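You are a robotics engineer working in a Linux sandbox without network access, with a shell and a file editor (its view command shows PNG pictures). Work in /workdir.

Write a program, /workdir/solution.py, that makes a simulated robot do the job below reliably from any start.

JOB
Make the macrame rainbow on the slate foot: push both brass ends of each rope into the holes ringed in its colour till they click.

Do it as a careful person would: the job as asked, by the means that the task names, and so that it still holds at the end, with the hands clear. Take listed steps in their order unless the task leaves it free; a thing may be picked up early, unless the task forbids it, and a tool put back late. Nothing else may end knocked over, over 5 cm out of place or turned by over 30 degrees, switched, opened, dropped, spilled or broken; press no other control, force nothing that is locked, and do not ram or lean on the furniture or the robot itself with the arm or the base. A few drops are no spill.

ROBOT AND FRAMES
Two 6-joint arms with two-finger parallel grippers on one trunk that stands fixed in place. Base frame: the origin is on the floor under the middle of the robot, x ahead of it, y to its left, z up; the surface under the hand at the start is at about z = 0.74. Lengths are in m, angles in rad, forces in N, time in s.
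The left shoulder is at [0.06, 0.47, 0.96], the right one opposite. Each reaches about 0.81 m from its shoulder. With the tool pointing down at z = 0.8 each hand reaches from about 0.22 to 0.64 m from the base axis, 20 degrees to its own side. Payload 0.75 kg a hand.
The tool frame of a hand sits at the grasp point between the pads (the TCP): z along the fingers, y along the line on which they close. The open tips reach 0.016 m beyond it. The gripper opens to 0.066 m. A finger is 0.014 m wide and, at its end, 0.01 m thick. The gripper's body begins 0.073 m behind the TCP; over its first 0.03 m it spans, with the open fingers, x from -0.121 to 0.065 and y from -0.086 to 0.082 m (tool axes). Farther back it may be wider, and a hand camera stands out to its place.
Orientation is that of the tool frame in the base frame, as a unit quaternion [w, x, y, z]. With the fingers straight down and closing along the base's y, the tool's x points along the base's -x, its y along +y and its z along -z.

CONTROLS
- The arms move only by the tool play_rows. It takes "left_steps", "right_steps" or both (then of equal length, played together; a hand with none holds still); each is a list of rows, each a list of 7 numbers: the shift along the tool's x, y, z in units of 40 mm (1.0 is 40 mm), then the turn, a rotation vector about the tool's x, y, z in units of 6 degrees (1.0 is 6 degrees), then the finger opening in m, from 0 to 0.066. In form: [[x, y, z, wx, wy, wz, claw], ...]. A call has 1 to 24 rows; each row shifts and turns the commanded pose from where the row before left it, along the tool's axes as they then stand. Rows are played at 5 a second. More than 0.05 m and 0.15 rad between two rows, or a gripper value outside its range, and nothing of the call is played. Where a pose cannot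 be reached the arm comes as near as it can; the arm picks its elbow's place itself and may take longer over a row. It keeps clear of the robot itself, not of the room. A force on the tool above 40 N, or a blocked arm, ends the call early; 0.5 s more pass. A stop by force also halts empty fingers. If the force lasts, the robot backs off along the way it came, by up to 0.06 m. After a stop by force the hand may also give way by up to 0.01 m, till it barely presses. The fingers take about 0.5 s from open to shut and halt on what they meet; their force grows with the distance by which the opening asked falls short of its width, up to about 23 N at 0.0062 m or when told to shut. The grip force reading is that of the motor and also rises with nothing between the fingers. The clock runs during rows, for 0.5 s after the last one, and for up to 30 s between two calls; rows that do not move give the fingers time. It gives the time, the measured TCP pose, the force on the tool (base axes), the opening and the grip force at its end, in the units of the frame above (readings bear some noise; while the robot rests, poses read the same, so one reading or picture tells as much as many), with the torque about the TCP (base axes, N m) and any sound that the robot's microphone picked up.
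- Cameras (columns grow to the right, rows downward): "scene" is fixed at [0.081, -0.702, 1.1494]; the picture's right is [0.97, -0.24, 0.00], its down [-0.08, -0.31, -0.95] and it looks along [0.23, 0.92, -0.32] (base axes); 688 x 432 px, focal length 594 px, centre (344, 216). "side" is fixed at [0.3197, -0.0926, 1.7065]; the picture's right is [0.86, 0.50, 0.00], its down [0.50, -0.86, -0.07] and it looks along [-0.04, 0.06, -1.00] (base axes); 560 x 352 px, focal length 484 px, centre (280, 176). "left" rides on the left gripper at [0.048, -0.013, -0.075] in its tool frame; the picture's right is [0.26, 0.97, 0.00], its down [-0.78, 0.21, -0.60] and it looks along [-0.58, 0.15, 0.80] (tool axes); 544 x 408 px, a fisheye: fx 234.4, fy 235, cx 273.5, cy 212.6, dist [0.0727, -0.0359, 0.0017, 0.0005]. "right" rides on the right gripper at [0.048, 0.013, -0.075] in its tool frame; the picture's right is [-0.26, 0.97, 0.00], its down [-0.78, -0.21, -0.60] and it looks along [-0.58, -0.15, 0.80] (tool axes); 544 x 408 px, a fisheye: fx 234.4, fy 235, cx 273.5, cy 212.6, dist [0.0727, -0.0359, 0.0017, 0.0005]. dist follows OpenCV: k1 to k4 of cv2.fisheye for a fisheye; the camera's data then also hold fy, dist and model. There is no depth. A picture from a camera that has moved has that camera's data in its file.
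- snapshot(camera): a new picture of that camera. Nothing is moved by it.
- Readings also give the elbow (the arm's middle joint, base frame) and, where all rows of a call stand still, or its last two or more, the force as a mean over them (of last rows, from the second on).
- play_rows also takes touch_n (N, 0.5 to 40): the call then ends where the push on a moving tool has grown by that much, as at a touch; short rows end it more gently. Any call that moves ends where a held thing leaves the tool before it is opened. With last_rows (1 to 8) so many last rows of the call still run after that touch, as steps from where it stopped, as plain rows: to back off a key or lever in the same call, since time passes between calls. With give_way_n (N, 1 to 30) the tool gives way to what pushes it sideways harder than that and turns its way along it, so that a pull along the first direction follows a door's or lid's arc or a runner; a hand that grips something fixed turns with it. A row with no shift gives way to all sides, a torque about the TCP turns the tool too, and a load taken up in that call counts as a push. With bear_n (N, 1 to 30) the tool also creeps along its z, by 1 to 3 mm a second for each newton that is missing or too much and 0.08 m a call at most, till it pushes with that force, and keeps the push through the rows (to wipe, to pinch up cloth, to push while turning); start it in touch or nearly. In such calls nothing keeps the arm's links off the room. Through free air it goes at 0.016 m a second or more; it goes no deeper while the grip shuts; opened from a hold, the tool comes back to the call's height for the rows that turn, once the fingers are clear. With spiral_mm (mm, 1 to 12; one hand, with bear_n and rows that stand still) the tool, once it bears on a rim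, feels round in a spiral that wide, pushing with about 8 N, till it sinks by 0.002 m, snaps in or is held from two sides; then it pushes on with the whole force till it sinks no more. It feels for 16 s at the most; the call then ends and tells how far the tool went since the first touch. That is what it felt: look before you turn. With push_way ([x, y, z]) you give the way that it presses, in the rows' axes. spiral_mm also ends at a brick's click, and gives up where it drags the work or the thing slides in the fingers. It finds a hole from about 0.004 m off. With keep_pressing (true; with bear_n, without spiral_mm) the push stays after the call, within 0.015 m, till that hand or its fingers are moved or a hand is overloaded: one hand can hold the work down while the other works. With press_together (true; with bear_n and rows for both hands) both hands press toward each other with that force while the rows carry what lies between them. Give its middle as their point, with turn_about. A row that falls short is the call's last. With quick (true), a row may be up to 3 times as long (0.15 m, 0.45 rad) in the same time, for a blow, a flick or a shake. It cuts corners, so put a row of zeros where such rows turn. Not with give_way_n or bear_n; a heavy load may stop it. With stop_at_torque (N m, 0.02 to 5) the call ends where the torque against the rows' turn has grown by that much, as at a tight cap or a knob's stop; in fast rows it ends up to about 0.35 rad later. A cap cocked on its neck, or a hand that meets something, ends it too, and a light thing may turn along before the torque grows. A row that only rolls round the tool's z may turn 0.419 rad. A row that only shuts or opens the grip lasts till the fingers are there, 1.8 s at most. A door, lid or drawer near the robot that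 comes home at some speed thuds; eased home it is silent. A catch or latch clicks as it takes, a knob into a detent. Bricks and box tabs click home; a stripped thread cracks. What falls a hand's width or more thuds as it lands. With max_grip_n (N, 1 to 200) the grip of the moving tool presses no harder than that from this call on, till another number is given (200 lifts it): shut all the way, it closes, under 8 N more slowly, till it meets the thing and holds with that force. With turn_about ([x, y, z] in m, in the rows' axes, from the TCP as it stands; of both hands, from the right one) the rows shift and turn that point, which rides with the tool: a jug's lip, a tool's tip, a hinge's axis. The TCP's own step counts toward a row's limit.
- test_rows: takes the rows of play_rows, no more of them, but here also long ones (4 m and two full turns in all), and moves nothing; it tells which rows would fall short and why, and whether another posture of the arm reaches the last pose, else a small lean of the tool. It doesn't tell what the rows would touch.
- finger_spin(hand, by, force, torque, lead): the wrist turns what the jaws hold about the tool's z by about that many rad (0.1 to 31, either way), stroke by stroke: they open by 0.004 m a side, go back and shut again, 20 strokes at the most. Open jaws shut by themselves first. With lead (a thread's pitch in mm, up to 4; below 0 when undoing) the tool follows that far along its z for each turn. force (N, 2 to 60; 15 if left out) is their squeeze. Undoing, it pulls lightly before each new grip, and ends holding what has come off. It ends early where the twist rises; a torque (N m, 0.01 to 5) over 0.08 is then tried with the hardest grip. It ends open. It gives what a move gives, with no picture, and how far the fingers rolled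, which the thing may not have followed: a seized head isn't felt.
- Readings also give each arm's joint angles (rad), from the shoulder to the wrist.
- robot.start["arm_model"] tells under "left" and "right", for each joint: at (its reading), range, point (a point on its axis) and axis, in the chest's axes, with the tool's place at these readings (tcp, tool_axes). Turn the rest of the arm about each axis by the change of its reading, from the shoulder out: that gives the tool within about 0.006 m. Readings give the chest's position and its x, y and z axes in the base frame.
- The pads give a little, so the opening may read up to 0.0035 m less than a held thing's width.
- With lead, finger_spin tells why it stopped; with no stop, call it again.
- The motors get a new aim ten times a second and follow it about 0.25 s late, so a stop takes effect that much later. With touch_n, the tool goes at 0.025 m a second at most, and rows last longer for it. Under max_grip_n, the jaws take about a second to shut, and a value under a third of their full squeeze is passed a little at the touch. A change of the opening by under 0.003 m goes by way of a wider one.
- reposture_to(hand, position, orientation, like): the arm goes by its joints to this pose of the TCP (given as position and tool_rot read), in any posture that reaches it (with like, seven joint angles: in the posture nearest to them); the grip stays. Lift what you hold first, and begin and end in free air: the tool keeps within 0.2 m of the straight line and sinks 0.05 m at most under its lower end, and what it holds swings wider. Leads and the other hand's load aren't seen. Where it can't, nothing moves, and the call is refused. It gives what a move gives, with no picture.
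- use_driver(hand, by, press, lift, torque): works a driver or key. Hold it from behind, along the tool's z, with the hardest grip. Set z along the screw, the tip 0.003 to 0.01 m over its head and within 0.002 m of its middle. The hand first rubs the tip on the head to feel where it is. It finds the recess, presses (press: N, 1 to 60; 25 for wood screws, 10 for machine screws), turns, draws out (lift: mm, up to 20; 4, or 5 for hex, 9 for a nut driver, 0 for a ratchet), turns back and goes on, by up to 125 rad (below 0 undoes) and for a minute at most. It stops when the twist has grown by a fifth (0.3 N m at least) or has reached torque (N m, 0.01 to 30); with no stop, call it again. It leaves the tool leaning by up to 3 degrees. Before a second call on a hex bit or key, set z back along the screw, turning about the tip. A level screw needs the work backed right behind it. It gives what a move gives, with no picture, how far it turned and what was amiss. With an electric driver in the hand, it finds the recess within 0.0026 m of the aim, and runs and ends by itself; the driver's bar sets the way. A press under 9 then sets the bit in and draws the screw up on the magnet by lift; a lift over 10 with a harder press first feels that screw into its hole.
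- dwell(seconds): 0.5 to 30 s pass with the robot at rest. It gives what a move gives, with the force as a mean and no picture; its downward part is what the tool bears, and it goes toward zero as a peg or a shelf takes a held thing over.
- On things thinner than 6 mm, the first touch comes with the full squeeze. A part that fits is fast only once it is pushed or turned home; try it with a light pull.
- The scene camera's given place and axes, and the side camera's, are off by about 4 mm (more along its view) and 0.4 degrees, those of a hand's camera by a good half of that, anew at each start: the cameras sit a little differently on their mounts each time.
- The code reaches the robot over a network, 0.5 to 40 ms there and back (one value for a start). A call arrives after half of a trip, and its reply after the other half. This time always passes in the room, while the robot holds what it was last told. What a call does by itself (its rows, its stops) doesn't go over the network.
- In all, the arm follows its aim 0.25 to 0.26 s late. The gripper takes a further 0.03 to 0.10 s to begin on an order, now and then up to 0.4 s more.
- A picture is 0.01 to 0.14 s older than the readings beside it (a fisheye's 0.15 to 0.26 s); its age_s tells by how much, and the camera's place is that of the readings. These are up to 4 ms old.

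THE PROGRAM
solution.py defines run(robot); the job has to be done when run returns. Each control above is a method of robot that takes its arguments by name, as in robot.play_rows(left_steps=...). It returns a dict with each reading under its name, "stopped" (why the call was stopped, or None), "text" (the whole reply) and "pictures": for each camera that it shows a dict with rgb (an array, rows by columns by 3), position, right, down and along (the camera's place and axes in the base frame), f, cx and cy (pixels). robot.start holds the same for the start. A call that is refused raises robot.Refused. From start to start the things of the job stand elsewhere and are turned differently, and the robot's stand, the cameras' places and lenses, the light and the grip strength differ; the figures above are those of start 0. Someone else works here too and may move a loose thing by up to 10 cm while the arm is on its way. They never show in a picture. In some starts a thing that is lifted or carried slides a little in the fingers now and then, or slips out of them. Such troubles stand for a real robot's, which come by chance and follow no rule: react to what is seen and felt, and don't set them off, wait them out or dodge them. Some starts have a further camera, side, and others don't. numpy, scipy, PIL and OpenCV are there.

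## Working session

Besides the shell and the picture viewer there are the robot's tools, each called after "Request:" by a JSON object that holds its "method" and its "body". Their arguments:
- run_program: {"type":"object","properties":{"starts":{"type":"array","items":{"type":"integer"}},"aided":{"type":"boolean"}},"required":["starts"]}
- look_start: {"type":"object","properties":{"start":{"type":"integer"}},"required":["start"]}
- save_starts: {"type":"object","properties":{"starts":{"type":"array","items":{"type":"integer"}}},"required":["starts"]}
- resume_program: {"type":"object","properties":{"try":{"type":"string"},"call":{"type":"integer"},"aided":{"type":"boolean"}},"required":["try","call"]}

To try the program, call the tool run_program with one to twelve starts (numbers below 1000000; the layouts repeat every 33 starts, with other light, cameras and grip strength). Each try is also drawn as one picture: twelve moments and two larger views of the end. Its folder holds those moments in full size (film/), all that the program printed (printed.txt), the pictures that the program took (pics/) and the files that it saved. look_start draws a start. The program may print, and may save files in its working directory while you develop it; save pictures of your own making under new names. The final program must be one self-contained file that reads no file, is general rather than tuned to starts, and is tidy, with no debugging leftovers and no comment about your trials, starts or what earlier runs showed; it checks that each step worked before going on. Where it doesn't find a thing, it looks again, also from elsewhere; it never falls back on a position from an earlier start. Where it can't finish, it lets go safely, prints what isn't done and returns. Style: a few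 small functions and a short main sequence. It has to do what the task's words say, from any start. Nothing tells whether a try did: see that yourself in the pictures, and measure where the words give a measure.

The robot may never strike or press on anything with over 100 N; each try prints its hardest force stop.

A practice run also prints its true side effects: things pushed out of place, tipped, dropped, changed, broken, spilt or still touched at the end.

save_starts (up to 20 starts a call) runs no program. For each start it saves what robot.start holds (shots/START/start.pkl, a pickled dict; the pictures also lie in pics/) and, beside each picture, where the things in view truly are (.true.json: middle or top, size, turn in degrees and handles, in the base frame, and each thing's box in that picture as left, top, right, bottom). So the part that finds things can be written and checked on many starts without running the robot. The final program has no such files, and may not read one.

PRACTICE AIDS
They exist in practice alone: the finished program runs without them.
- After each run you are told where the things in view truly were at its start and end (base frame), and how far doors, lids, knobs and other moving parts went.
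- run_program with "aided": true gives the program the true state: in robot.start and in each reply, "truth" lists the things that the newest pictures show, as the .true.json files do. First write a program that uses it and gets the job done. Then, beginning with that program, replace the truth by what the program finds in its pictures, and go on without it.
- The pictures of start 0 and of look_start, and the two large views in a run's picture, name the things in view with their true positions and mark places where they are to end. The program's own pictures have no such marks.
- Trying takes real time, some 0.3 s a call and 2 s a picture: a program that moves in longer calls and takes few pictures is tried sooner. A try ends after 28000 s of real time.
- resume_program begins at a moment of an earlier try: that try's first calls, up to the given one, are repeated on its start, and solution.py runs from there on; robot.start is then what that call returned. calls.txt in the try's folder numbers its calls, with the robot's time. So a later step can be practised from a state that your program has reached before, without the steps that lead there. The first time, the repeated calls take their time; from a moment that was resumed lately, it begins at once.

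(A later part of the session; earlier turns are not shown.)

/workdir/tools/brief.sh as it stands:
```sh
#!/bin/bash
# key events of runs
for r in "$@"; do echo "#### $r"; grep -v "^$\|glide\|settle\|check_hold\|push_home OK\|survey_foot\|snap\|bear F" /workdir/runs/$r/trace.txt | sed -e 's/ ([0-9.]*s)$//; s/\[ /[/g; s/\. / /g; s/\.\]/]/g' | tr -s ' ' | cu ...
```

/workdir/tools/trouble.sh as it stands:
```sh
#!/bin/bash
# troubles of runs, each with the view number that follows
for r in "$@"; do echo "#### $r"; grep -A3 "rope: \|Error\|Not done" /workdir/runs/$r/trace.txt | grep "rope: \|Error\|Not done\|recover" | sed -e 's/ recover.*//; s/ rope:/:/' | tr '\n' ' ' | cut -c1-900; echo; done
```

Request:
{"method": "run_program", "body": {"starts": [21,14,12,10,4,0,52,44,48,39,41,53], "aided": true}}

```text
start 21: the program ran to its end; ended at 584 s after 465 calls; force stops 0; side effects: none; picture: runs/031_start21/film.png
truly, at the start (base frame, m): blue rope middle [0.332, -0.016, 0.747]; blue rope brass end middle [0.328, 0.048, 0.748], turned -149.0 degrees; blue rope brass end middle [0.361, 0.034, 0.748], turned 159.0 degrees; yellow rope middle [0.261, -0.141, 0.747]; yellow rope brass end middle [0.268, -0.062, 0.748], turned -24.0 degrees; yellow rope brass end middle [0.289, -0.062, 0.748], turned 175.0 degrees; red rope middle [0.214, -0.022, 0.747]; red rope brass end middle [0.202, 0.083, 0.748], turned -2.0 degrees; red rope brass end middle [0.241, 0.081, 0.748], turned 175.0 degrees; rainbow picture card middle [0.447, 0.208, 0.803], turned -97.0 degrees; slate rainbow foot middle [0.473, -0.062, 0.756], turned -76.0 degrees; maroon cord middle [0.616, 0.048, 0.741]; white cord middle [0.616, -0.238, 0.741]
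truly, at the end (base frame, m): blue rope middle [0.469, -0.058, 0.836]; blue rope brass end middle [0.477, -0.099, 0.778], turned 13.0 degrees; blue rope brass end middle [0.462, -0.03, 0.778], turned 13.0 degrees; yellow rope middle [0.472, -0.065, 0.858]; yellow rope brass end middle [0.483, -0.127, 0.778], turned 16.0 degrees; yellow rope brass end middle [0.456, -0.003, 0.778], turned 12.0 degrees; red rope middle [0.475, -0.065, 0.877]; red rope brass end middle [0.49, -0.154, 0.779], turned 18.0 degrees; red rope brass end middle [0.45, 0.025, 0.779], turned 15.0 degrees; slate rainbow foot middle [0.47, -0.065, 0.756], turned -77.0 degrees; rainbow picture card middle [0.447, 0.208, 0.803], turned -97.0 degrees; maroon cord middle [0.616, 0.048, 0.741]; white cord middle [0.616, -0.238, 0.741]
SEATED {'red': {1, -1}, 'yellow': {1, -1}, 'blue': {1, -1}}

start 14: the program ran to its end; ended at 603 s after 483 calls; force stops 3, the hardest at 47 N; side effects: none; picture: runs/031_start14/film.png
truly, at the start (base frame, m): blue rope middle [0.414, -0.094, 0.747]; blue rope brass end middle [0.367, -0.051, 0.748], turned 28.0 degrees; blue rope brass end middle [0.402, -0.032, 0.748], turned -150.0 degrees; yellow rope middle [0.269, -0.061, 0.747]; yellow rope brass end middle [0.276, 0.023, 0.748], turned -29.0 degrees; yellow rope brass end middle [0.314, 0.01, 0.748], turned 163.0 degrees; red rope middle [0.251, -0.22, 0.747]; red rope brass end middle [0.19, -0.135, 0.748], turned 27.0 degrees; red rope brass end middle [0.226, -0.118, 0.748], turned -156.0 degrees; slate rainbow foot middle [0.49, -0.135, 0.756], turned -88.0 degrees; rainbow picture card middle [0.406, 0.171, 0.803], turned -102.0 degrees; white cord middle [0.616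, -0.238, 0.741]
truly, at the end (base frame, m): blue rope middle [0.487, -0.142, 0.838]; blue rope brass end middle [0.485, -0.177, 0.778], turned -29.0 degrees; blue rope brass end middle [0.485, -0.106, 0.778], turned -32.0 degrees; yellow rope middle [0.486, -0.14, 0.858]; yellow rope brass end middle [0.485, -0.205, 0.778], turned -2.0 degrees; yellow rope brass end middle [0.485, -0.078, 0.778], turned 2.0 degrees; red rope middle [0.496, -0.142, 0.877]; red rope brass end middle [0.485, -0.233, 0.779], turned 10.0 degrees; red rope brass end middle [0.485, -0.05, 0.778], turned -25.0 degrees; slate rainbow foot middle [0.485, -0.141, 0.756], turned -90.0 degrees; rainbow picture card middle [0.406, 0.171, 0.803], turned -102.0 degrees; white cord middle [0.616, -0.238, 0.741]; maroon cord middle [0.616, 0.048, 0.741]
SEATED {'red': {1, -1}, 'yellow': {1, -1}, 'blue': {1, -1}}

start 12: the program ran to its end; ended at 513 s after 419 calls; force stops 0; side effects: none; picture: runs/031_start12/film.png
truly, at the start (base frame, m): blue rope middle [0.368, -0.184, 0.747]; blue rope brass end middle [0.337, -0.129, 0.748], turned 10.0 degrees; blue rope brass end middle [0.376, -0.121, 0.748], turned -167.0 degrees; yellow rope middle [0.339, -0.016, 0.747]; yellow rope brass end middle [0.294, 0.055, 0.748], turned 4.0 degrees; yellow rope brass end middle [0.331, 0.068, 0.748], turned -158.0 degrees; red rope middle [0.271, -0.068, 0.747]; red rope brass end middle [0.213, 0.019, 0.748], turned 25.0 degrees; red rope brass end middle [0.249, 0.035, 0.748], turned -157.0 degrees; rainbow picture card middle [0.445, 0.134, 0.803], turned -100.0 degrees; slate rainbow foot middle [0.467, -0.13, 0.756], turned -98.0 degrees; maroon cord middle [0.616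, 0.048, 0.741]; white cord middle [0.616, -0.238, 0.741]
truly, at the end (base frame, m): blue rope middle [0.467, -0.13, 0.838]; blue rope brass end middle [0.46, -0.165, 0.778], turned -9.0 degrees; blue rope brass end middle [0.471, -0.095, 0.778], turned -4.0 degrees; yellow rope middle [0.465, -0.13, 0.858]; yellow rope brass end middle [0.456, -0.193, 0.778], turned -7.0 degrees; yellow rope brass end middle [0.475, -0.067, 0.778], turned 4.0 degrees; red rope middle [0.471, -0.131, 0.877]; red rope brass end middle [0.452, -0.221, 0.778], turned 22.0 degrees; red rope brass end middle [0.48, -0.04, 0.778], turned 18.0 degrees; slate rainbow foot middle [0.466, -0.13, 0.756], turned -99.0 degrees; rainbow picture card middle [0.445, 0.134, 0.803], turned -100.0 degrees; maroon cord middle [0.616, 0.048, 0.741]; white cord middle [0.616, -0.238, 0.741]
SEATED {'red': {1, -1}, 'yellow': {1, -1}, 'blue': {1, -1}}

start 10: the program ran to its end; ended at 767 s after 608 calls; force stops 0; side effects: none; picture: runs/031_start10/film.png
truly, at the start (base frame, m): blue rope middle [0.343, 0.016, 0.747]; blue rope brass end middle [0.346, 0.081, 0.748], turned -31.0 degrees; blue rope brass end middle [0.382, 0.063, 0.748], turned 155.0 degrees; yellow rope middle [0.289, -0.056, 0.753]; yellow rope brass end middle [0.265, 0.021, 0.748], turned -3.0 degrees; yellow rope brass end middle [0.305, 0.021, 0.748], turned -174.0 degrees; red rope middle [0.221, -0.101, 0.747]; red rope brass end middle [0.19, 0.0, 0.748], turned 9.0 degrees; red rope brass end middle [0.229, 0.005, 0.748], turned -174.0 degrees; rainbow picture card middle [0.518, 0.2, 0.803], turned -86.0 degrees; slate rainbow foot middle [0.462, -0.052, 0.756], turned -90.0 degrees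; maroon cord middle [0.616, 0.098, 0.741]; white cord middle [0.616, -0.188, 0.741]
truly, at the end (base frame, m): blue rope middle [0.454, -0.049, 0.837]; blue rope brass end middle [0.459, -0.088, 0.778], turned -48.0 degrees; blue rope brass end middle [0.46, -0.017, 0.778], turned -4.0 degrees; yellow rope middle [0.471, -0.052, 0.843]; yellow rope brass end middle [0.459, -0.116, 0.778], turned 3.0 degrees; yellow rope brass end middle [0.461, 0.011, 0.778], turned 8.0 degrees; red rope middle [0.472, -0.052, 0.876]; red rope brass end middle [0.458, -0.144, 0.779], turned 33.0 degrees; red rope brass end middle [0.461, 0.039, 0.778], turned -1.0 degrees; slate rainbow foot middle [0.46, -0.053, 0.756], turned -91.0 degrees; rainbow picture card middle [0.518, 0.2, 0.803], turned -86.0 degrees; maroon cord middle [0.616, 0.098, 0.741]; white cord middle [0.616, -0.188, 0.741]
SEATED {'red': {1, -1}, 'yellow': {1, -1}, 'blue': {1, -1}}

start 4: the program ran to its end; ended at 680 s after 551 calls; force stops 0; side effects: none; picture: runs/031_start4/film.png
truly, at the start (base frame, m): blue rope middle [0.315, -0.069, 0.768]; blue rope brass end middle [0.375, -0.047, 0.749], turned 154.0 degrees; blue rope brass end middle [0.37, -0.103, 0.749], turned 171.0 degrees; yellow rope middle [0.319, -0.085, 0.747]; yellow rope brass end middle [0.296, -0.003, 0.748], turned 1.0 degrees; yellow rope brass end middle [0.338, 0.0, 0.748], turned 86.0 degrees; red rope middle [0.215, -0.076, 0.747]; red rope brass end middle [0.2, 0.029, 0.748], turned -1.0 degrees; red rope brass end middle [0.24, 0.027, 0.748], turned 177.0 degrees; slate rainbow foot middle [0.488, -0.061, 0.756], turned -88.0 degrees; rainbow picture card middle [0.513, 0.193,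 0.803], turned -81.0 degrees; white cord middle [0.616, -0.238, 0.741]
truly, at the end (base frame, m): blue rope middle [0.486, -0.062, 0.838]; blue rope brass end middle [0.488, -0.097, 0.778], turned -1.0 degrees; blue rope brass end middle [0.486, -0.026, 0.778], turned 30.0 degrees; yellow rope middle [0.489, -0.061, 0.858]; yellow rope brass end middle [0.488, -0.125, 0.778], turned 3.0 degrees; yellow rope brass end middle [0.486, 0.002, 0.778], turned 3.0 degrees; red rope middle [0.504, -0.069, 0.872]; red rope brass end middle [0.489, -0.153, 0.778], turned 29.0 degrees; red rope brass end middle [0.485, 0.03, 0.779], turned -2.0 degrees; slate rainbow foot middle [0.487, -0.061, 0.756], turned -89.0 degrees; rainbow picture card middle [0.513, 0.193, 0.803], turned -81.0 degrees; maroon cord middle [0.616, 0.048, 0.741]; white cord middle [0.616, -0.238, 0.741]
SEATED {'red': {1, -1}, 'yellow': {1, -1}, 'blue': {1, -1}}

start 0: the program ran to its end; ended at 680 s after 549 calls; force stops 0; side effects: none; picture: runs/031_start0/film.png
truly, at the start (base frame, m): blue rope middle [0.357, -0.038, 0.747]; blue rope brass end middle [0.352, 0.025, 0.748], turned -15.0 degrees; blue rope brass end middle [0.391, 0.016, 0.748], turned 168.0 degrees; yellow rope middle [0.242, -0.026, 0.757]; yellow rope brass end middle [0.26, 0.057, 0.748], turned -114.0 degrees; yellow rope brass end middle [0.305, 0.031, 0.748], turned 157.0 degrees; red rope middle [0.247, -0.117, 0.753]; red rope brass end middle [0.198, -0.015, 0.748], turned -154.0 degrees; red rope brass end middle [0.264, -0.019, 0.748], turned 178.0 degrees; rainbow picture card middle [0.504, 0.179, 0.803], turned -79.0 degrees; slate rainbow foot middle [0.508, -0.08, 0.756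], turned -107.0 degrees; maroon cord middle [0.616, 0.048, 0.741]; white cord middle [0.616, -0.238, 0.741]
truly, at the end (base frame, m): blue rope middle [0.509, -0.081, 0.838]; blue rope brass end middle [0.497, -0.114, 0.778], turned -17.0 degrees; blue rope brass end middle [0.518, -0.046, 0.778], turned -20.0 degrees; yellow rope middle [0.497, -0.079, 0.854]; yellow rope brass end middle [0.489, -0.141, 0.778], turned -46.0 degrees; yellow rope brass end middle [0.526, -0.019, 0.778], turned -34.0 degrees; red rope middle [0.499, -0.075, 0.874]; red rope brass end middle [0.481, -0.168, 0.779], turned 13.0 degrees; red rope brass end middle [0.534, 0.008, 0.779], turned 7.0 degrees; slate rainbow foot middle [0.508, -0.08, 0.756], turned -107.0 degrees; rainbow picture card middle [0.504, 0.179, 0.803], turned -79.0 degrees; maroon cord middle [0.616, 0.048, 0.741]; white cord middle [0.616, -0.238, 0.741]
SEATED {'red': {1, -1}, 'yellow': {1, -1}, 'blue': {1, -1}}

start 52: the program ran to its end; ended at 753 s after 617 calls; force stops 0; side effects: none; picture: runs/031_start52/film.png
truly, at the start (base frame, m): blue rope middle [0.34, -0.25, 0.747]; blue rope brass end middle [0.358, -0.189, 0.748], turned -36.0 degrees; blue rope brass end middle [0.391, -0.211, 0.748], turned 146.0 degrees; yellow rope middle [0.299, -0.061, 0.747]; yellow rope brass end middle [0.28, 0.023, 0.748], turned -2.0 degrees; yellow rope brass end middle [0.319, 0.021, 0.748], turned 180.0 degrees; red rope middle [0.219, -0.146, 0.747]; red rope brass end middle [0.219, -0.04, 0.748], turned -9.0 degrees; red rope brass end middle [0.258, -0.048, 0.748], turned 169.0 degrees; rainbow picture card middle [0.454, 0.145, 0.803], turned -120.0 degrees; slate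 rainbow foot middle [0.487, -0.148, 0.756], turned -96.0 degrees; maroon cord middle [0.616, -0.002, 0.741]; white cord middle [0.616, -0.288, 0.741]
truly, at the end (base frame, m): blue rope middle [0.486, -0.149, 0.838]; blue rope brass end middle [0.481, -0.184, 0.778], turned -7.0 degrees; blue rope brass end middle [0.49, -0.113, 0.778], turned -4.0 degrees; yellow rope middle [0.486, -0.147, 0.858]; yellow rope brass end middle [0.478, -0.212, 0.779], turned -7.0 degrees; yellow rope brass end middle [0.493, -0.085, 0.778], turned -4.0 degrees; red rope middle [0.494, -0.15, 0.877]; red rope brass end middle [0.474, -0.239, 0.778], turned 18.0 degrees; red rope brass end middle [0.496, -0.058, 0.778], turned -1.0 degrees; slate rainbow foot middle [0.485, -0.148, 0.756], turned -97.0 degrees; rainbow picture card middle [0.454, 0.145, 0.803], turned -120.0 degrees; maroon cord middle [0.616, -0.002, 0.741]; white cord middle [0.616, -0.288, 0.741]
SEATED {'red': {1, -1}, 'yellow': {1, -1}, 'blue': {1, -1}}

start 44: the program ran to its end; ended at 741 s after 591 calls; force stops 0; side effects: none; picture: runs/031_start44/film.png
truly, at the start (base frame, m): blue rope middle [0.368, -0.187, 0.747]; blue rope brass end middle [0.407, -0.137, 0.748], turned -16.0 degrees; blue rope brass end middle [0.369, -0.123, 0.748], turned -22.0 degrees; yellow rope middle [0.343, -0.065, 0.747]; yellow rope brass end middle [0.353, 0.019, 0.748], turned -20.0 degrees; yellow rope brass end middle [0.391, 0.006, 0.748], turned -20.0 degrees; red rope middle [0.275, -0.155, 0.747]; red rope brass end middle [0.244, -0.055, 0.748], turned 8.0 degrees; red rope brass end middle [0.283, -0.05, 0.748], turned -174.0 degrees; slate rainbow foot middle [0.506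, -0.17, 0.756], turned -110.0 degrees; white cord middle [0.616, -0.288, 0.741]; rainbow picture card middle [0.514, 0.127, 0.803], turned -81.0 degrees; maroon cord middle [0.616, -0.002, 0.741]
truly, at the end (base frame, m): blue rope middle [0.505, -0.171, 0.838]; blue rope brass end middle [0.517, -0.137, 0.779], turned 158.0 degrees; blue rope brass end middle [0.493, -0.204, 0.778], turned 153.0 degrees; yellow rope middle [0.506, -0.171, 0.858]; yellow rope brass end middle [0.483, -0.23, 0.778], turned -20.0 degrees; yellow rope brass end middle [0.527, -0.11, 0.778], turned -22.0 degrees; red rope middle [0.517, -0.174, 0.876]; red rope brass end middle [0.474, -0.256, 0.778], turned 8.0 degrees; red rope brass end middle [0.537, -0.084, 0.778], turned -21.0 degrees; slate rainbow foot middle [0.505, -0.17, 0.756], turned -110.0 degrees; maroon cord middle [0.616, -0.002, 0.741]; rainbow picture card middle [0.514, 0.127, 0.803], turned -81.0 degrees; white cord middle [0.616, -0.288, 0.741]
SEATED {'red': {1, -1}, 'yellow': {1, -1}, 'blue': {1, -1}}

start 48: the program ran to its end; ended at 935 s after 753 calls; force stops 0; side effects: none; picture: runs/031_start48/film.png
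truly, at the start (base frame, m): blue rope middle [0.319, -0.036, 0.747]; blue rope brass end middle [0.335, 0.026, 0.748], turned -127.0 degrees; blue rope brass end middle [0.369, 0.004, 0.748], turned 148.0 degrees; yellow rope middle [0.364, -0.128, 0.76]; yellow rope brass end middle [0.385, -0.202, 0.749], turned -34.0 degrees; yellow rope brass end middle [0.426, -0.184, 0.749], turned -20.0 degrees; red rope middle [0.278, -0.047, 0.758]; red rope brass end middle [0.193, 0.016, 0.748], turned 38.0 degrees; red rope brass end middle [0.223, 0.044, 0.749], turned -4.0 degrees; rainbow picture card middle [0.506, 0.149, 0.803], turned -87.0 degrees; maroon cord middle [0.616, 0.048, 0.741]; slate rainbow foot middle [0.493, -0.115, 0.756], turned -78.0 degrees
truly, at the end (base frame, m): blue rope middle [0.493, -0.115, 0.838]; blue rope brass end middle [0.497, -0.151, 0.778], turned 11.0 degrees; blue rope brass end middle [0.484, -0.081, 0.778], turned 12.0 degrees; yellow rope middle [0.469, -0.128, 0.85]; yellow rope brass end middle [0.502, -0.178, 0.778], turned 2.0 degrees; yellow rope brass end middle [0.478, -0.053, 0.778], turned 25.0 degrees; red rope middle [0.481, -0.12, 0.873]; red rope brass end middle [0.507, -0.206, 0.778], turned 13.0 degrees; red rope brass end middle [0.473, -0.026, 0.778], turned 42.0 degrees; slate rainbow foot middle [0.49, -0.116, 0.756], turned -79.0 degrees; rainbow picture card middle [0.506, 0.149, 0.803], turned -87.0 degrees; maroon cord middle [0.616, 0.048, 0.741]; white cord middle [0.616, -0.238, 0.741]
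SEATED {'red': {1, -1}, 'yellow': {1, -1}, 'blue': {1, -1}}

start 39: the program did not end by itself; ended at 170 s after 142 calls; force stops 0; side effects: none; picture: runs/031_start39/film.png
truly, at the start (base frame, m): blue rope middle [0.346, -0.134, 0.747]; blue rope brass end middle [0.337, -0.071, 0.748], turned 178.0 degrees; blue rope brass end middle [0.377, -0.079, 0.748], turned 169.0 degrees; yellow rope middle [0.283, -0.161, 0.753]; yellow rope brass end middle [0.265, -0.079, 0.748], turned -136.0 degrees; yellow rope brass end middle [0.305, -0.079, 0.748], turned -107.0 degrees; red rope middle [0.253, -0.107, 0.747]; red rope brass end middle [0.221, -0.006, 0.748], turned 7.0 degrees; red rope brass end middle [0.26, -0.001, 0.748], turned -174.0 degrees; rainbow picture card middle [0.46, 0.148, 0.803], turned -108.0 degrees; slate rainbow foot middle [0.49, -0.129, 0.756], turned -68.0 degrees; maroon cord middle [0.616, -0.002, 0.741]
truly, at the end (base frame, m): blue rope middle [0.349, -0.135, 0.747]; blue rope brass end middle [0.337, -0.071, 0.748], turned 171.0 degrees; blue rope brass end middle [0.377, -0.078, 0.748], turned 171.0 degrees; yellow rope middle [0.331, -0.322, 0.751]; yellow rope brass end middle [0.256, -0.264, 0.748], turned -144.0 degrees; yellow rope brass end middle [0.355, -0.228, 0.748], turned 172.0 degrees; red rope middle [0.278, -0.269, 0.747]; red rope brass end middle [0.227, -0.174, 0.748], turned 14.0 degrees; red rope brass end middle [0.286, -0.16, 0.748], turned -174.0 degrees; slate rainbow foot middle [0.49, -0.129, 0.756], turned -68.0 degrees; white cord middle [0.616, -0.288, 0.741]; rainbow picture card middle [0.46, 0.148, 0.803], turned -108.0 degrees; maroon cord middle [0.616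, -0.002, 0.741]

start 41: the program ran to its end; ended at 657 s after 532 calls; force stops 0; side effects: none; picture: runs/031_start41/film.png
truly, at the start (base frame, m): blue rope middle [0.353, -0.089, 0.747]; blue rope brass end middle [0.333, -0.028, 0.748], turned -117.0 degrees; blue rope brass end middle [0.373, -0.028, 0.748], turned -179.0 degrees; yellow rope middle [0.331, -0.036, 0.752]; yellow rope brass end middle [0.311, 0.045, 0.748], turned 3.0 degrees; yellow rope brass end middle [0.351, 0.047, 0.748], turned -177.0 degrees; red rope middle [0.258, -0.115, 0.747]; red rope brass end middle [0.203, -0.025, 0.748], turned 22.0 degrees; red rope brass end middle [0.24, -0.011, 0.748], turned -160.0 degrees; slate rainbow foot middle [0.461, -0.093, 0.756], turned -99.0 degrees; rainbow picture card middle [0.488, 0.177, 0.803], turned -107.0 degrees; white cord middle [0.616, -0.238, 0.741]
truly, at the end (base frame, m): blue rope middle [0.461, -0.093, 0.838]; blue rope brass end middle [0.454, -0.128, 0.778], turned -10.0 degrees; blue rope brass end middle [0.466, -0.057, 0.778], turned -5.0 degrees; yellow rope middle [0.459, -0.094, 0.858]; yellow rope brass end middle [0.449, -0.155, 0.778], turned 20.0 degrees; yellow rope brass end middle [0.471, -0.03, 0.778], turned -7.0 degrees; red rope middle [0.464, -0.094, 0.877]; red rope brass end middle [0.444, -0.183, 0.778], turned -7.0 degrees; red rope brass end middle [0.476, -0.003, 0.778], turned -8.0 degrees; slate rainbow foot middle [0.46, -0.093, 0.756], turned -100.0 degrees; rainbow picture card middle [0.488, 0.177, 0.803], turned -107.0 degrees; maroon cord middle [0.616, 0.048, 0.741]; white cord middle [0.616, -0.238, 0.741]
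SEATED {'red': {1, -1}, 'yellow': {1, -1}, 'blue': {1, -1}}

start 53: the program ran to its end; ended at 571 s after 449 calls; force stops 0; side effects: none; picture: runs/031_start53/film.png
truly, at the start (base frame, m): blue rope middle [0.44, -0.282, 0.747]; blue rope brass end middle [0.398, -0.234, 0.748], turned 21.0 degrees; blue rope brass end middle [0.435, -0.219, 0.748], turned -156.0 degrees; yellow rope middle [0.405, -0.133, 0.747]; yellow rope brass end middle [0.411, -0.049, 0.748], turned -27.0 degrees; yellow rope brass end middle [0.449, -0.061, 0.748], turned 165.0 degrees; red rope middle [0.294, -0.116, 0.747]; red rope brass end middle [0.291, -0.01, 0.748], turned -7.0 degrees; red rope brass end middle [0.33, -0.017, 0.748], turned 170.0 degrees; rainbow picture card middle [0.49, 0.101, 0.803], turned -72.0 degrees; slate rainbow foot middle [0.558, -0.161, 0.756], turned -89.0 degrees; white cord middle [0.666, -0.338, 0.741]
truly, at the end (base frame, m): blue rope middle [0.557, -0.162, 0.838]; blue rope brass end middle [0.555, -0.197, 0.778], turned 1.0 degrees; blue rope brass end middle [0.555, -0.126, 0.778], turned 4.0 degrees; yellow rope middle [0.556, -0.161, 0.858]; yellow rope brass end middle [0.555, -0.225, 0.778], turned 5.0 degrees; yellow rope brass end middle [0.555, -0.098, 0.778], turned 9.0 degrees; red rope middle [0.564, -0.162, 0.877]; red rope brass end middle [0.555, -0.253, 0.778], turned 19.0 degrees; red rope brass end middle [0.555, -0.07, 0.778], turned 0.0 degrees; slate rainbow foot middle [0.555, -0.162, 0.756], turned -90.0 degrees; rainbow picture card middle [0.49, 0.101, 0.803], turned -72.0 degrees; maroon cord middle [0.666, -0.052, 0.741]; white cord middle [0.666, -0.338, 0.741]
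SEATED {'red': {1, -1}, 'yellow': {1, -1}, 'blue': {1, -1}}
```

```bash
cd /workdir; mkdir -p src_bak_031; cp src/*.py src_bak_031/; ls runs/031_start39; cat runs/031_start39/printed.txt | tail; tail -5 runs/031_start39/calls.txt; tools/brief.sh 031_start39; tools/trouble.sh $(cd runs; ls -d 031_*); grep -B3 -A3 "stopped" runs/031_start14/trace.txt | cut -c1-230
```

```text
calls.txt
film
film.png
pics
printed.txt
solution.py
trace.txt
138 167.5 s play_rows
139 167.6 s snapshot
140 168.9 s reposture_to
141 169.6 s play_rows
142 169.6 s snapshot
#### 031_start39
[5 5s v1] FOOT MOVED [0.4814 -0.1405 0.3544] [0.496 -0.1339 0.3751]
[31 27s v9] loose_ends red 0.67@[269 -10 750][-0.1 1 -0.2] 0.60@[228 -14 750][-0.1 1 -0.2]
[37 34s v11] loose_ends red 0.86@[268 -10 748][-0.1 1 -0 ]
[37 34s v11] plan_grasp cost 0.48 at [268 -10 748] (foot [-167 198 -24]) ax [-0.08 1 -0.02] z [-0.06 0.45 -0.89] op 0.029 y0.0 wrist 1
[37 34s v11] rope_in_the_way yellow
[56 54s v17] loose_ends yellow 0.88@[312 -88 748][0 1 -0] 0.81@[272 -87 747][0.1 1 -0 ]
[56 54s v17] plan_drag cost 0.53 at [312 -208 748] (foot [-200 -2 -24]) ax [0.61 0.79 0 ] z [-0.04 0.03 -1 ] op 0.021 y-3.5 wrist 1 shift [ 40 -200 8]
[70 88s v17] drag_clear done
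[90 104s v23] loose_ends red 0.81@[235 -183 748][-0.2 1 -0 ] 0.76@[294 -170 748][-0.1 1 -0 ]
[90 104s v23] plan_grasp cost 0.31 at [294 -170 748] (foot [-203 42 -24]) ax [-0.07 1 -0.02] z [-0.05 0.45 -0.89] op 0.029 y-0.0 wrist 1
[90 104s v23] rope_in_the_way yellow
[111 125s v29] loose_ends yellow 0.81@[363 -291 748][0.2 1 -0 ] 0.77@[284 -304 748][-0.2 1 -0 ]
[111 125s v29] plan_drag cost 0.23 at [363 -291 748] (foot [-184 -96 -24]) ax [-0.16 -0.99 0 ] z [-0.07 0.01 -1 ] op 0.021 y3.5 wrist 1 shift [-0 60 8]
[123 154s v29] drag_clear done
#### 031_start0
red: something is in the fingers' way [70 83s v17] 

#### 031_start10
yellow: something is in the fingers' way [224 279s v41] yellow: something is in the fingers' way [309 390s v57] 

#### 031_start12

#### 031_start14
yellow: the pin did not go home [321 414s v61] 

#### 031_start21

#### 031_start39

#### 031_start4

#### 031_start41
red: the grip is too shallow [57 63s v14] yellow: the arm fell short: stopped in row 7 (right hand): the held thing left the tool; the commanded pose is now the measured one [258 324s v54] 

#### 031_start44
red: something is in the fingers' way [46 52s v11] red: the grip is too shallow [122 153s v26] red: something is in the fingers' way [158 194s v34] 

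#### 031_start48
red: the arm fell short: stopped in row 7 (right hand): the held thing left the tool; the commanded pose is now the measured one [56 64s v12] red: something is in the fingers' way [208 255s v45] 

#### 031_start52
red: the grip is too shallow [97 118s v20] 

#### 031_start53

   [312] bear F [-5.2, -5.5, 22.5] z 0.7984
   [313] bear F [1.6, -1.6, 22.0] z 0.7884
   [314] bear F [-1.6, -2.0, 6.3] z 0.7874
   [314 402.4 play_rows] {'stopped': 'stopped in row 10 (right hand): the force on the tool passed its limit at 40 N (the readings are from after the stop); the commanded pose is now the measured one', 'stopped in row 10 (rig
   [315] bear F [-4.1, -3.5, 7.7] z 0.7889
   [315 405.4 play_rows] {'stopped': 'stopped in row 13 (right hand): the force on the tool passed its limit at 47 N (the readings are from after the stop); the commanded pose is now the measured one', 'stopped in row 13 (rig
   [316] bear F [-3.0, -2.3, 8.2] z 0.7913
   [316 406.7 play_rows] {'stopped': 'stopped in row 4 (right hand): the force on the tool passed its limit at 46 N (the readings are from after the stop); the commanded pose is now the measured one', 'stopped in row 4 (right
[316 407s v61] press False depth 18.3 (41.1s)
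[319 411s v61]      glide miss [ 0.5 -2.7 -0.4] [0.6 0.  0.4] F [ 3.  3. -5.]
[320 412s v61]      glide miss [0.2 0.5 1.2] [-0.   0.1  0. ] F [ 2.  2. -7.]
```

```bash
cd /workdir; ls runs/031_start39/pics | tail -14; cat runs/031_start39/pics/$(ls runs/031_start39/pics | grep json | grep -v true | tail -1); echo; tail -22 runs/031_start39/calls.txt | tr '\n' ';'; free -m; cat /sys/fs/cgroup/memory.max /sys/fs/cgroup/memory.peak /sys/fs/cgroup/memory.events 2>/dev/null; dmesg 2>/dev/null | tail -5; df -h /workdir | tail -1
```

```text
130_right.json
130_right.png
149_right.json
149_right.png
152_right.json
152_right.png
156_right.json
156_right.png
159_right.json
159_right.png
162_right.json
162_right.png
165_right.json
165_right.png
{"position": [0.2461, -0.2023, 0.977], "right": [-0.8119, 0.5773, -0.0869], "down": [0.5557, 0.8098, 0.1887], "along": [0.1793, 0.105, -0.9782], "f": 234.4, "cx": 273.5, "cy": 212.6, "fy": 235.0, "dist": [0.0727, -0.0359, 0.0017, 0.0005], "model": "fisheye", "age_s": 0.216}
121 151.2 s play_rows;122 153.2 s play_rows;123 154.5 s play_rows;124 155.9 s reposture_to;125 157.4 s reposture_to;126 158.1 s play_rows;127 158.1 s snapshot;128 159.8 s reposture_to;129 160.5 s play_rows;130 160.5 s snapshot;131 161.7 s reposture_to;132 162.4 s play_rows;133 162.4 s snapshot;134 164.4 s reposture_to;135 165.2 s play_rows;136 165.2 s snapshot;137 166.8 s reposture_to;138 167.5 s play_rows;139 167.6 s snapshot;140 168.9 s reposture_to;141 169.6 s play_rows;142 169.6 s snapshot;               total        used        free      shared  buff/cache   available
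Mem:            3987         345        3270          13         596        3641
Swap:              0           0           0
/dev/vda        252G  3.5G   78G   5% /
```

```bash
cd /workdir; wc -l src/*.py dev/dbg.py; cat src/p1.py
```

```text
  372 src/p1.py
  166 src/p2.py
  377 src/p3.py
  555 src/p4.py
   96 dev/dbg.py
 1566 total
"""Plug the three ropes of a macrame rainbow into its slate foot, outermost first.

The right hand does the work, guided by its own camera. Every sight of the foot also
calibrates the arm, whose readings alone are too coarse for a 6 mm pin.
"""
import collections
import contextlib
import copy

import cv2
import numpy as np
from scipy.cluster.hierarchy import fclusterdata
from scipy.spatial import cKDTree
from scipy.spatial.transform import Rotation

# The work. The foot's frame lies in the middle of its top, with y along the row of holes.
TABLE, FOOT_TOP = 0.74, 0.772
FOOT_HALF = np.array([0.0375, 0.13, 0.016])
HOLE_OFFSET = {"red": 0.092, "yellow": 0.064, "blue": 0.036}
RING_RADIUS = 0.012
# A plug is placed by the middle of its ferrule and the direction of its pin.
FERRULE_RADIUS, FERRULE_HALF, PIN_RADIUS, PIN_TIP, ROPE_RADIUS = 0.0075, 0.013, 0.003, 0.027, 0.006

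# The right arm.
SHOULDER = np.array([0.06, -0.47, 0.96])
UPPER_ARM, FOREARM, HAND, ELBOW_BEND = 0.30594, 0.3, 0.1997, 0.1974
JOINT_LOW = np.array([-3.054, -1.815, 0.035, -3.054, -1.833, -3.054])
JOINT_HIGH = np.array([3.054, 1.222, 3.107, 3.054, 2.199, 3.054])
FINGER_TIP, WIDE_OPEN = 0.0165, 0.066
FINGER_COLOUR = np.array([47.3, 42.6, 38.8])
PLATFORM, PLATFORM_HALF = np.array([-0.1, 0, 0.807]), np.array([0.275, 0.8, 0.043])  # the arms stand on it
X, Y, Z = np.eye(3)


# ---------------------------------------------------------------- geometry

def unit(v):
    return v / (np.linalg.norm(v, axis=-1, keepdims=True) + 1e-12)


def pose(position=(0, 0, 0), axes=np.eye(3)):
    result = np.eye(4)
    result[:3, :3], result[:3, 3] = axes, position
    return result


def turn(vector):
    return cv2.Rodrigues(np.asarray(vector, float))[0]


def twist(six):
    return pose(six[:3], turn(six[3:]))


def twist_between(first, second):
    step = np.linalg.solve(first, second)
    return np.r_[step[:3, 3], Rotation.from_matrix(step[:3, :3]).as_rotvec()]


def to_world(frame, points):
    return points @ frame[:3, :3].T + frame[:3, 3]


def to_local(frame, points):
    return (points - frame[:3, 3]) @ frame[:3, :3]


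def leaning(heading, tilt):
    """Tool axes with the fingers tilted from straight down towards a heading, camera below."""
    return turn(Z * heading) @ turn(Y * (np.pi - tilt))


def grid(*ticks):
    return np.stack(np.meshgrid(*ticks, indexing="ij"), -1).reshape(-1, len(ticks))


def slopes(function, at, step=1e-5):
    """The derivative of a function, with one last axis for its arguments."""
    base = function(at)
    return np.stack([(function(at + step * d) - base) / step for d in np.eye(len(at))], -1)


def forward(q):
    plane = turn(Z * q[0])
    forearm = plane @ turn(Y * (q[1] + q[2]))
    tool = forearm @ turn(Z * q[3]) @ turn(Y * q[4]) @ turn(Z * q[5])
    upper = plane @ turn(Y * (q[1] + ELBOW_BEND))
    return pose(SHOULDER + upper[:, 2] * UPPER_ARM + forearm[:, 2] * FOREARM + tool[:, 2] * HAND, tool)


def within_limits(q, margin=0.08):
    return np.all((q > JOINT_LOW + margin) & (q < JOINT_HIGH - margin))


def inverse(tool, wrist=1):
    """Joint angles for a tool pose with the wrist bent one way (1) or the other (-1), or None."""
    reach = tool[:3, 3] - tool[:3, 2] * HAND - SHOULDER
    length = np.linalg.norm(reach)
    if not 0.15 < length < UPPER_ARM + FOREARM - 0.002:
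        return None
    azimuth, pitch = np.arctan2(reach[1], reach[0]), np.arccos(reach[2] / length)
    upper = pitch - np.arccos((UPPER_ARM ** 2 + length ** 2 - FOREARM ** 2) / (2 * UPPER_ARM * length))
    fore = pitch + np.arccos((FOREARM ** 2 + length ** 2 - UPPER_ARM ** 2) / (2 * FOREARM * length))
    m = (turn(Z * azimuth) @ turn(Y * fore)).T @ tool[:3, :3]
    q = np.array([azimuth, upper - ELBOW_BEND, fore - upper + ELBOW_BEND,
                  np.arctan2(wrist * m[1, 2], wrist * m[0, 2]), wrist * np.arccos(np.clip(m[2, 2], -1, 1)),
                  np.arctan2(wrist * m[2, 1], -wrist * m[2, 0])])
    return q if within_limits(q, 0) else None


def finger_points(opening, side):
    """Points on one wedge-shaped finger, in the tool frame."""
    back, across, out = grid(np.r_[0:0.03:0.005, 0.03:0.091:0.012], [0, 0.5, 1], [0, 1]).T
    top = np.interp(back, [0, 0.055, 0.066], [0.008, 0.018, 0.029])
    bottom = np.interp(back, [0, 0.07], [-0.002, -0.029])
    thickness = np.where(out, np.interp(back, [0, 0.017, 0.06], [0.002, 0.01, 0.028]), 0.1 * back)
    return np.c_[bottom + across * (top - bottom), side * (opening / 2 + thickness), FINGER_TIP - back]


# ---------------------------------------------------------------- pictures

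def above(values, level, softness):
    return 0.5 + 0.5 * np.tanh((values - level) / (2 * softness))


def sample(image, pixels):
    """An image's values at pixel positions of any shape; zero outside."""
    flat = np.nan_to_num(pixels.reshape(-1, 2)).astype(np.float32)
    rows = np.resize(flat, (len(flat) // 1000 + 1, 1000, 2))
    return cv2.remap(image, rows, None, cv2.INTER_LINEAR).ravel()[:len(flat)].reshape(pixels.shape[:-1])


class View:
    """A picture of the hand camera, with its pose and how much each pixel looks like each material."""

    def __init__(self, picture, tool, seat, opening):
        self.picture, self.pose = picture, tool @ seat
        r, g, b = cv2.split(cv2.GaussianBlur(picture["rgb"].astype(np.float32), (0, 0), 0.6))
        clear = cv2.circle(np.zeros_like(r), (round(picture["cx"]), round(picture["cy"])), 258, 1, -1)
        for side in (-1, 1):
            finger = self.project(to_local(seat, finger_points(opening, side)))
            cv2.fillConvexPoly(clear, cv2.convexHull(finger.round().astype(np.int32)), 0)
        corners = PLATFORM + PLATFORM_HALF * ((1, 1, 1), (1, -1, 1), (-1, -1, 1), (-1, 1, 1))
        rim = np.vstack(np.linspace(corners, np.roll(corners, -1, 0), 60, axis=1))
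        if self.pose[2, 3] > corners[0, 2] + 0.02:
            cv2.fillPoly(clear, [self.pixels(rim).round().astype(np.int32)], 0)
        warm, golden = np.log((r + 6) / (g + 6)), np.log((g + 6) / (b + 6))
        red = above(warm - np.maximum(golden - 0.3, 0), 0.45, 0.06)
        self.wood_level = wood_level = np.median(np.r_[golden[(clear > 0) & (golden > 0.18) & (golden < 0.5)], 0.35])
        self.goldness = cv2.morphologyEx(np.clip(golden, wood_level, 0.9) * (1 - red) + wood_level * red,
                                         cv2.MORPH_CLOSE, np.ones((3, 3)))
        gold = above(self.goldness, wood_level + 0.2, 0.04)
        grey = above(-golden, -0.2, 0.05) * above(-abs(warm), -0.25, 0.04)
        looks = {"red": red, "yellow": gold, "blue": above(-warm, 0.2, 0.05), "grey": grey,
                 "slate": above(-golden, -0.12, 0.05) * above(-g, -135, 10), "white": grey * above(g, 135, 10),
                 "wood": above(golden, 0.2, 0.04) * above(g, 55, 8), "anything": 1}
        self.like = {material: clear * look for material, look in looks.items()}
        dark = above(-r, -95, 10)
        # For each kind of edge: what lies inside, what lies outside, and what drops across it.
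        self.edges = {"red": (self.like["red"], grey, r - g), "blue": (self.like["blue"], grey, b - r),
                      "yellow": (self.like["yellow"], grey, (r + g) / 2 - b),
                      "slate": (self.like["slate"], self.like["wood"], -r),
                      "brass": (gold, 1 - gold, -b), "finger": (dark, 1 - dark, -r)}

    def project(self, points):
        """Pixels of points given in the camera's frame."""
        lens, off_axis = self.picture, np.hypot(points[..., 0], points[..., 1]) + 1e-9
        angle = np.minimum(np.arctan2(off_axis, points[..., 2]), 1.5)
        scale = angle * np.polyval([*lens["dist"][::-1], 1], angle * angle) / off_axis
        return points[..., :2] * scale[..., None] * (lens["f"], lens["fy"]) + (lens["cx"] + 0.4, lens["cy"] + 0.4)

    def pixels(self, points):
        return self.project(to_local(self.pose, points))

    def shows(self, material, points):
        return sample(self.like[material], self.pixels(points))


def colour_gains(picture, seat):
    """Factors for red, green and blue that give the open fingers, and so all things, their usual colour."""
    fingers = picture["rgb"][View(picture, np.eye(4), seat, WIDE_OPEN).like["anything"] == 0]
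    return FINGER_COLOUR / fingers[(fingers[:, 1] > 15) & (fingers[:, 1] < 90)].mean(0)


def find_edges(view, pixels, normals, materials, width):
    """How far out along each normal the edge of its material lies, and whether there is one."""
    steps = np.arange(-width - 2, width + 2.1, 0.5)
    lines = pixels[:, None] + normals[:, None] * steps[:, None]
    offsets, found = np.zeros(len(pixels)), np.zeros(len(pixels), bool)
    for material in set(materials):
        mine = materials == material
        inside, outside, level = (sample(image, lines[mine]) for image in view.edges[material])
        agrees = inside[:, :-8] * outside[:, 8:]
        drop = np.maximum(level[:, 3:-5] - level[:, 5:-3], 0)
        best = (agrees * drop * np.exp(-0.5 * (steps[4:-4] / width) ** 2))[:, 1:-1].argmax(1) + 1
        row = np.arange(len(best))
        before, peak, after = drop[row, best - 1], drop[row, best], drop[row, best + 1]
        between = np.clip(0.5 * (before - after) / np.minimum(before - 2 * peak + after, -1e-3), -1, 1)
        offsets[mine] = steps[4:-4][best] + 0.5 * between
        found[mine] = (agrees[row, best] > 0.35) & (peak > 4)
    return offsets, found


def fit_outline(view, outline, materials, prior, widest):
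    """Fit a model to the picture's edges, searching ever more narrowly.

    outline(x) gives three rows of points in the camera's frame: on the model's outline, a
    little along it, and a little inside it. Returns x, its covariance and which points fit.
    """
    x, information = np.zeros(len(prior)), np.linalg.inv(prior)
    for width in [w for w in (30, 20, 12, 8, 5) if w <= widest] + [3, 2]:
        pixels, along, inside = view.project(outline(x))
        normals = unit((along - pixels)[:, ::-1] * (1, -1))
        normals *= np.sign(((pixels - inside) * normals).sum(1))[:, None]
        offsets, found = find_edges(view, pixels, normals, materials, width)
        jacobian = slopes(lambda at: (view.project(outline(at)[0]) * normals).sum(1), x)
        start, spread = x, max(0.5, width / 4)
        for _ in range(5):
            miss = jacobian @ (x - start) - offsets
            weights = found / (spread ** 2 + miss ** 2) / 4
            covariance = np.linalg.inv(jacobian.T @ (jacobian * weights[:, None]) + information)
            x = x - covariance @ (jacobian.T @ (weights * miss) + information @ x)
    return x, covariance, found & (abs(miss) < 1)


# ---------------------------------------------------------------- the foot

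def foot_outline(eye):
    """The rings and the foot's silhouette as seen from a place, both in the foot's frame."""
    rows, materials = [], []
    for colour, offset in HOLE_OFFSET.items():
        for side, angle in grid([-1, 1], np.arange(20) * np.pi / 10):
            out = np.array([np.cos(angle), np.sin(angle), 0])
            rows.append([side * offset * Y + RING_RADIUS * out + 0.0004 * Z, np.cross(out, Z), -out])
            materials.append(colour)
    eye, bevelled = eye + FOOT_HALF[2] * Z, FOOT_HALF - (0.0002, 0, 0.001)
    for axis in range(3):
        for signs in grid([-1, 1], [-1, 1]):
            corner = np.insert(signs, axis, 0)
            if np.sum(eye * corner > FOOT_HALF) == 1:
                for t in np.arange(0.006 - FOOT_HALF[axis], FOOT_HALF[axis] - 0.004, 0.008):
                    direction = np.eye(3)[axis]
                    rows.append([corner * bevelled + t * direction - FOOT_HALF[2] * Z, direction, -corner])
                    materials.append("slate")
    points, along, inward = np.swapaxes(rows, 0, 1)
    return np.array([points, points + 1e-4 * along, points + 1e-3 * inward]), np.array(materials)


def fingertip_outline():
    """The outline of the wide-open fingertips as the hand camera sees it, in the tool frame."""
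    corners = np.array([(11, 9.9, 0.2), (8.2, 0.4, 17), (-1.9, 0.2, 16.2), (-8.4, 2, -0.9)]) / 1000 + Y * WIDE_OPEN / 2
    rows = []
    for path in (corners, corners * (1, -1, 1)):
        for start, end in zip(path, path[1:]):
            for t in np.linspace(0.2, 0.8, 7):
                point = start + t * (end - start)
                rows.append([point, point + 0.01 * (end - start), point + 0.05 * (path.mean(0) - point)])
    return np.swapaxes(rows, 0, 1)


def search_foot(view):
    """Where the row of rings best matches the picture: (x, y, yaw) and the match, 0 to 1."""
    xs, ys = np.arange(0.25, 0.72, 0.003), np.arange(-0.5, 0.3, 0.003)
    plane = grid(xs, ys, [FOOT_TOP]).reshape(len(xs), len(ys), 3)
    seen = {m: cv2.blur(view.shows(m, plane), (5, 5)) for m in (*HOLE_OFFSET, "slate")}
    marks = [(c, 0, s * d) for c, d in HOLE_OFFSET.items() for s in (-1, 1)]
    marks += [("slate", x, y) for x, y in grid([-0.025, 0.025], [-0.1, 0, 0.1])] + [("slate", 0, 0)]
    best = (None, 0)
    for yaw in np.radians(np.arange(-90, 90, 3)):
        rings, slate = 0, 0
        for material, x, y in marks:
            shift = (turn(Z * yaw) @ (x, y, 0))[:2] / 0.003
            moved = np.roll(seen[material], -shift.round().astype(int), (0, 1))
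            rings, slate = (rings, slate + moved / 7) if material == "slate" else (rings + moved / 6, slate)
        match = rings * slate
        i, j = np.unravel_index(match.argmax(), match.shape)
        if match[i, j] > best[1]:
            best = (np.array([xs[i], ys[j], yaw]), match[i, j])
    return best


class Calibration:
    """A Kalman filter over the joint offsets, the camera's seat, the hand's passing error and the foot."""
    JOINTS, SEAT, PASSING, FOOT = slice(0, 6), slice(6, 12), slice(12, 18), slice(18, 21)
    PASSING_SPREAD = np.repeat([0.0012, 0.006], 3)

    def __init__(self, mount):
        self.mount, self.x, self.q = mount, np.zeros(21), np.zeros(6)
        self.cov = np.diag(np.r_[[0.03] * 6, [0.0023] * 3, [0.003] * 3, self.PASSING_SPREAD, [1] * 3] ** 2)

    def hand(self, q, x=None):
        x = self.x if x is None else x
        return forward(q + x[self.JOINTS]) @ twist(x[self.PASSING])

    def seat(self, x=None):
        return self.mount @ twist((self.x if x is None else x)[self.SEAT])

    def foot(self, x=None):
        place = (self.x if x is None else x)[self.FOOT]
        return pose((*place[:2], FOOT_TOP), turn(Z * place[2]))

    def joints_for(self, tool, wrist):
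        q = inverse(tool @ np.linalg.inv(twist(self.x[self.PASSING])), wrist)
        return None if q is None else q - self.x[self.JOINTS]

    def bring(self, q, point, place):
        """These joints with shoulder and elbow moved so that a point of the hand comes to a place, or None."""
        def miss(at):
            return to_world(self.hand(at), point) - place

        for _ in range(5):
            q = q - np.r_[np.linalg.solve(slopes(miss, q)[:, :3], miss(q)), 0, 0, 0]
        return q if np.linalg.norm(miss(q)) < 0.002 and within_limits(q) and q[2] > ELBOW_BEND + 0.2 else None

    def seat_known(self):
        return np.trace(self.cov[6:9, 6:9]) < 0.0012 ** 2

    def foot_known(self):
        return self.cov[18, 18] < 0.5

    def moved_to(self, q):
        """The passing error is forgotten as the arm moves."""
        keep = np.ones(21)
        keep[self.PASSING] = np.exp(-0.05 - np.linalg.norm(q - self.q))
        self.x, self.cov, self.q = self.x * keep, self.cov * np.outer(keep, keep), q
        self.cov[self.PASSING, self.PASSING] += np.diag((1 - keep[self.PASSING] ** 2) * self.PASSING_SPREAD ** 2)

    def doubt_foot(self, distance):
        self.cov[self.FOOT, self.FOOT] += np.diag(np.array([distance, distance, 6 * distance]) ** 2)

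    def place_foot(self, place):
        self.x[self.FOOT] = place
        self.cov[self.FOOT, :] = self.cov[:, self.FOOT] = 0
        self.doubt_foot(0.03)

    def learn(self, view, camera, points, materials, slack):
        """Update from the outline of a thing, camera(x) being the camera's pose in that thing's frame."""
        expected = camera(self.x)
        jacobian = slopes(lambda x: twist_between(expected, camera(x)), self.x)
        prior = jacobian @ self.cov @ jacobian.T
        widest = 8 + 300 * np.sqrt(np.trace(prior[:3, :3])) / np.linalg.norm(expected[:3, 3])
        shift, posterior, fits = fit_outline(
            view, lambda x: to_local(expected @ twist(x), points), materials, prior, widest)
        if fits.sum() >= 25 and np.sum(fits & (materials != "slate")) >= 10:
            gain = self.cov @ jacobian.T @ np.linalg.inv(prior)
            for _ in range(2):
                self.x = self.x + gain @ twist_between(camera(self.x), expected @ twist(shift))
            self.cov = self.cov - (1 - slack) * gain @ (prior - posterior) @ gain.T
        view.pose = self.hand(self.q) @ self.seat()
        return fits

    def sight_fingers(self, view):
        points = fingertip_outline()
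        self.learn(view, self.seat, points, np.full(points.shape[1], "finger"), 0.02)

    def sight_foot(self, view):
        """Returns how many of the 120 points on the six rings fit the picture."""
        def camera(x):
            return np.linalg.solve(self.foot(x), self.hand(self.q, x) @ self.seat(x))

        return self.learn(view, camera, *foot_outline(camera(self.x)[:3, 3]), 0)[:120].sum()

    def track_foot(self, view):
        """Sight the foot, and search the whole picture for it if few of its rings are where they were."""
        fitting = self.sight_foot(view) if self.foot_known() else 0
        place, match = search_foot(view) if fitting < 45 else (None, 0)
        if match > 0.15:
            afresh = copy.deepcopy(self)
            afresh.place_foot(place)
            if afresh.sight_foot(view) > max(fitting + 20, 45):
                self.x, self.cov = afresh.x, afresh.cov
        view.pose = self.hand(self.q) @ self.seat()
```

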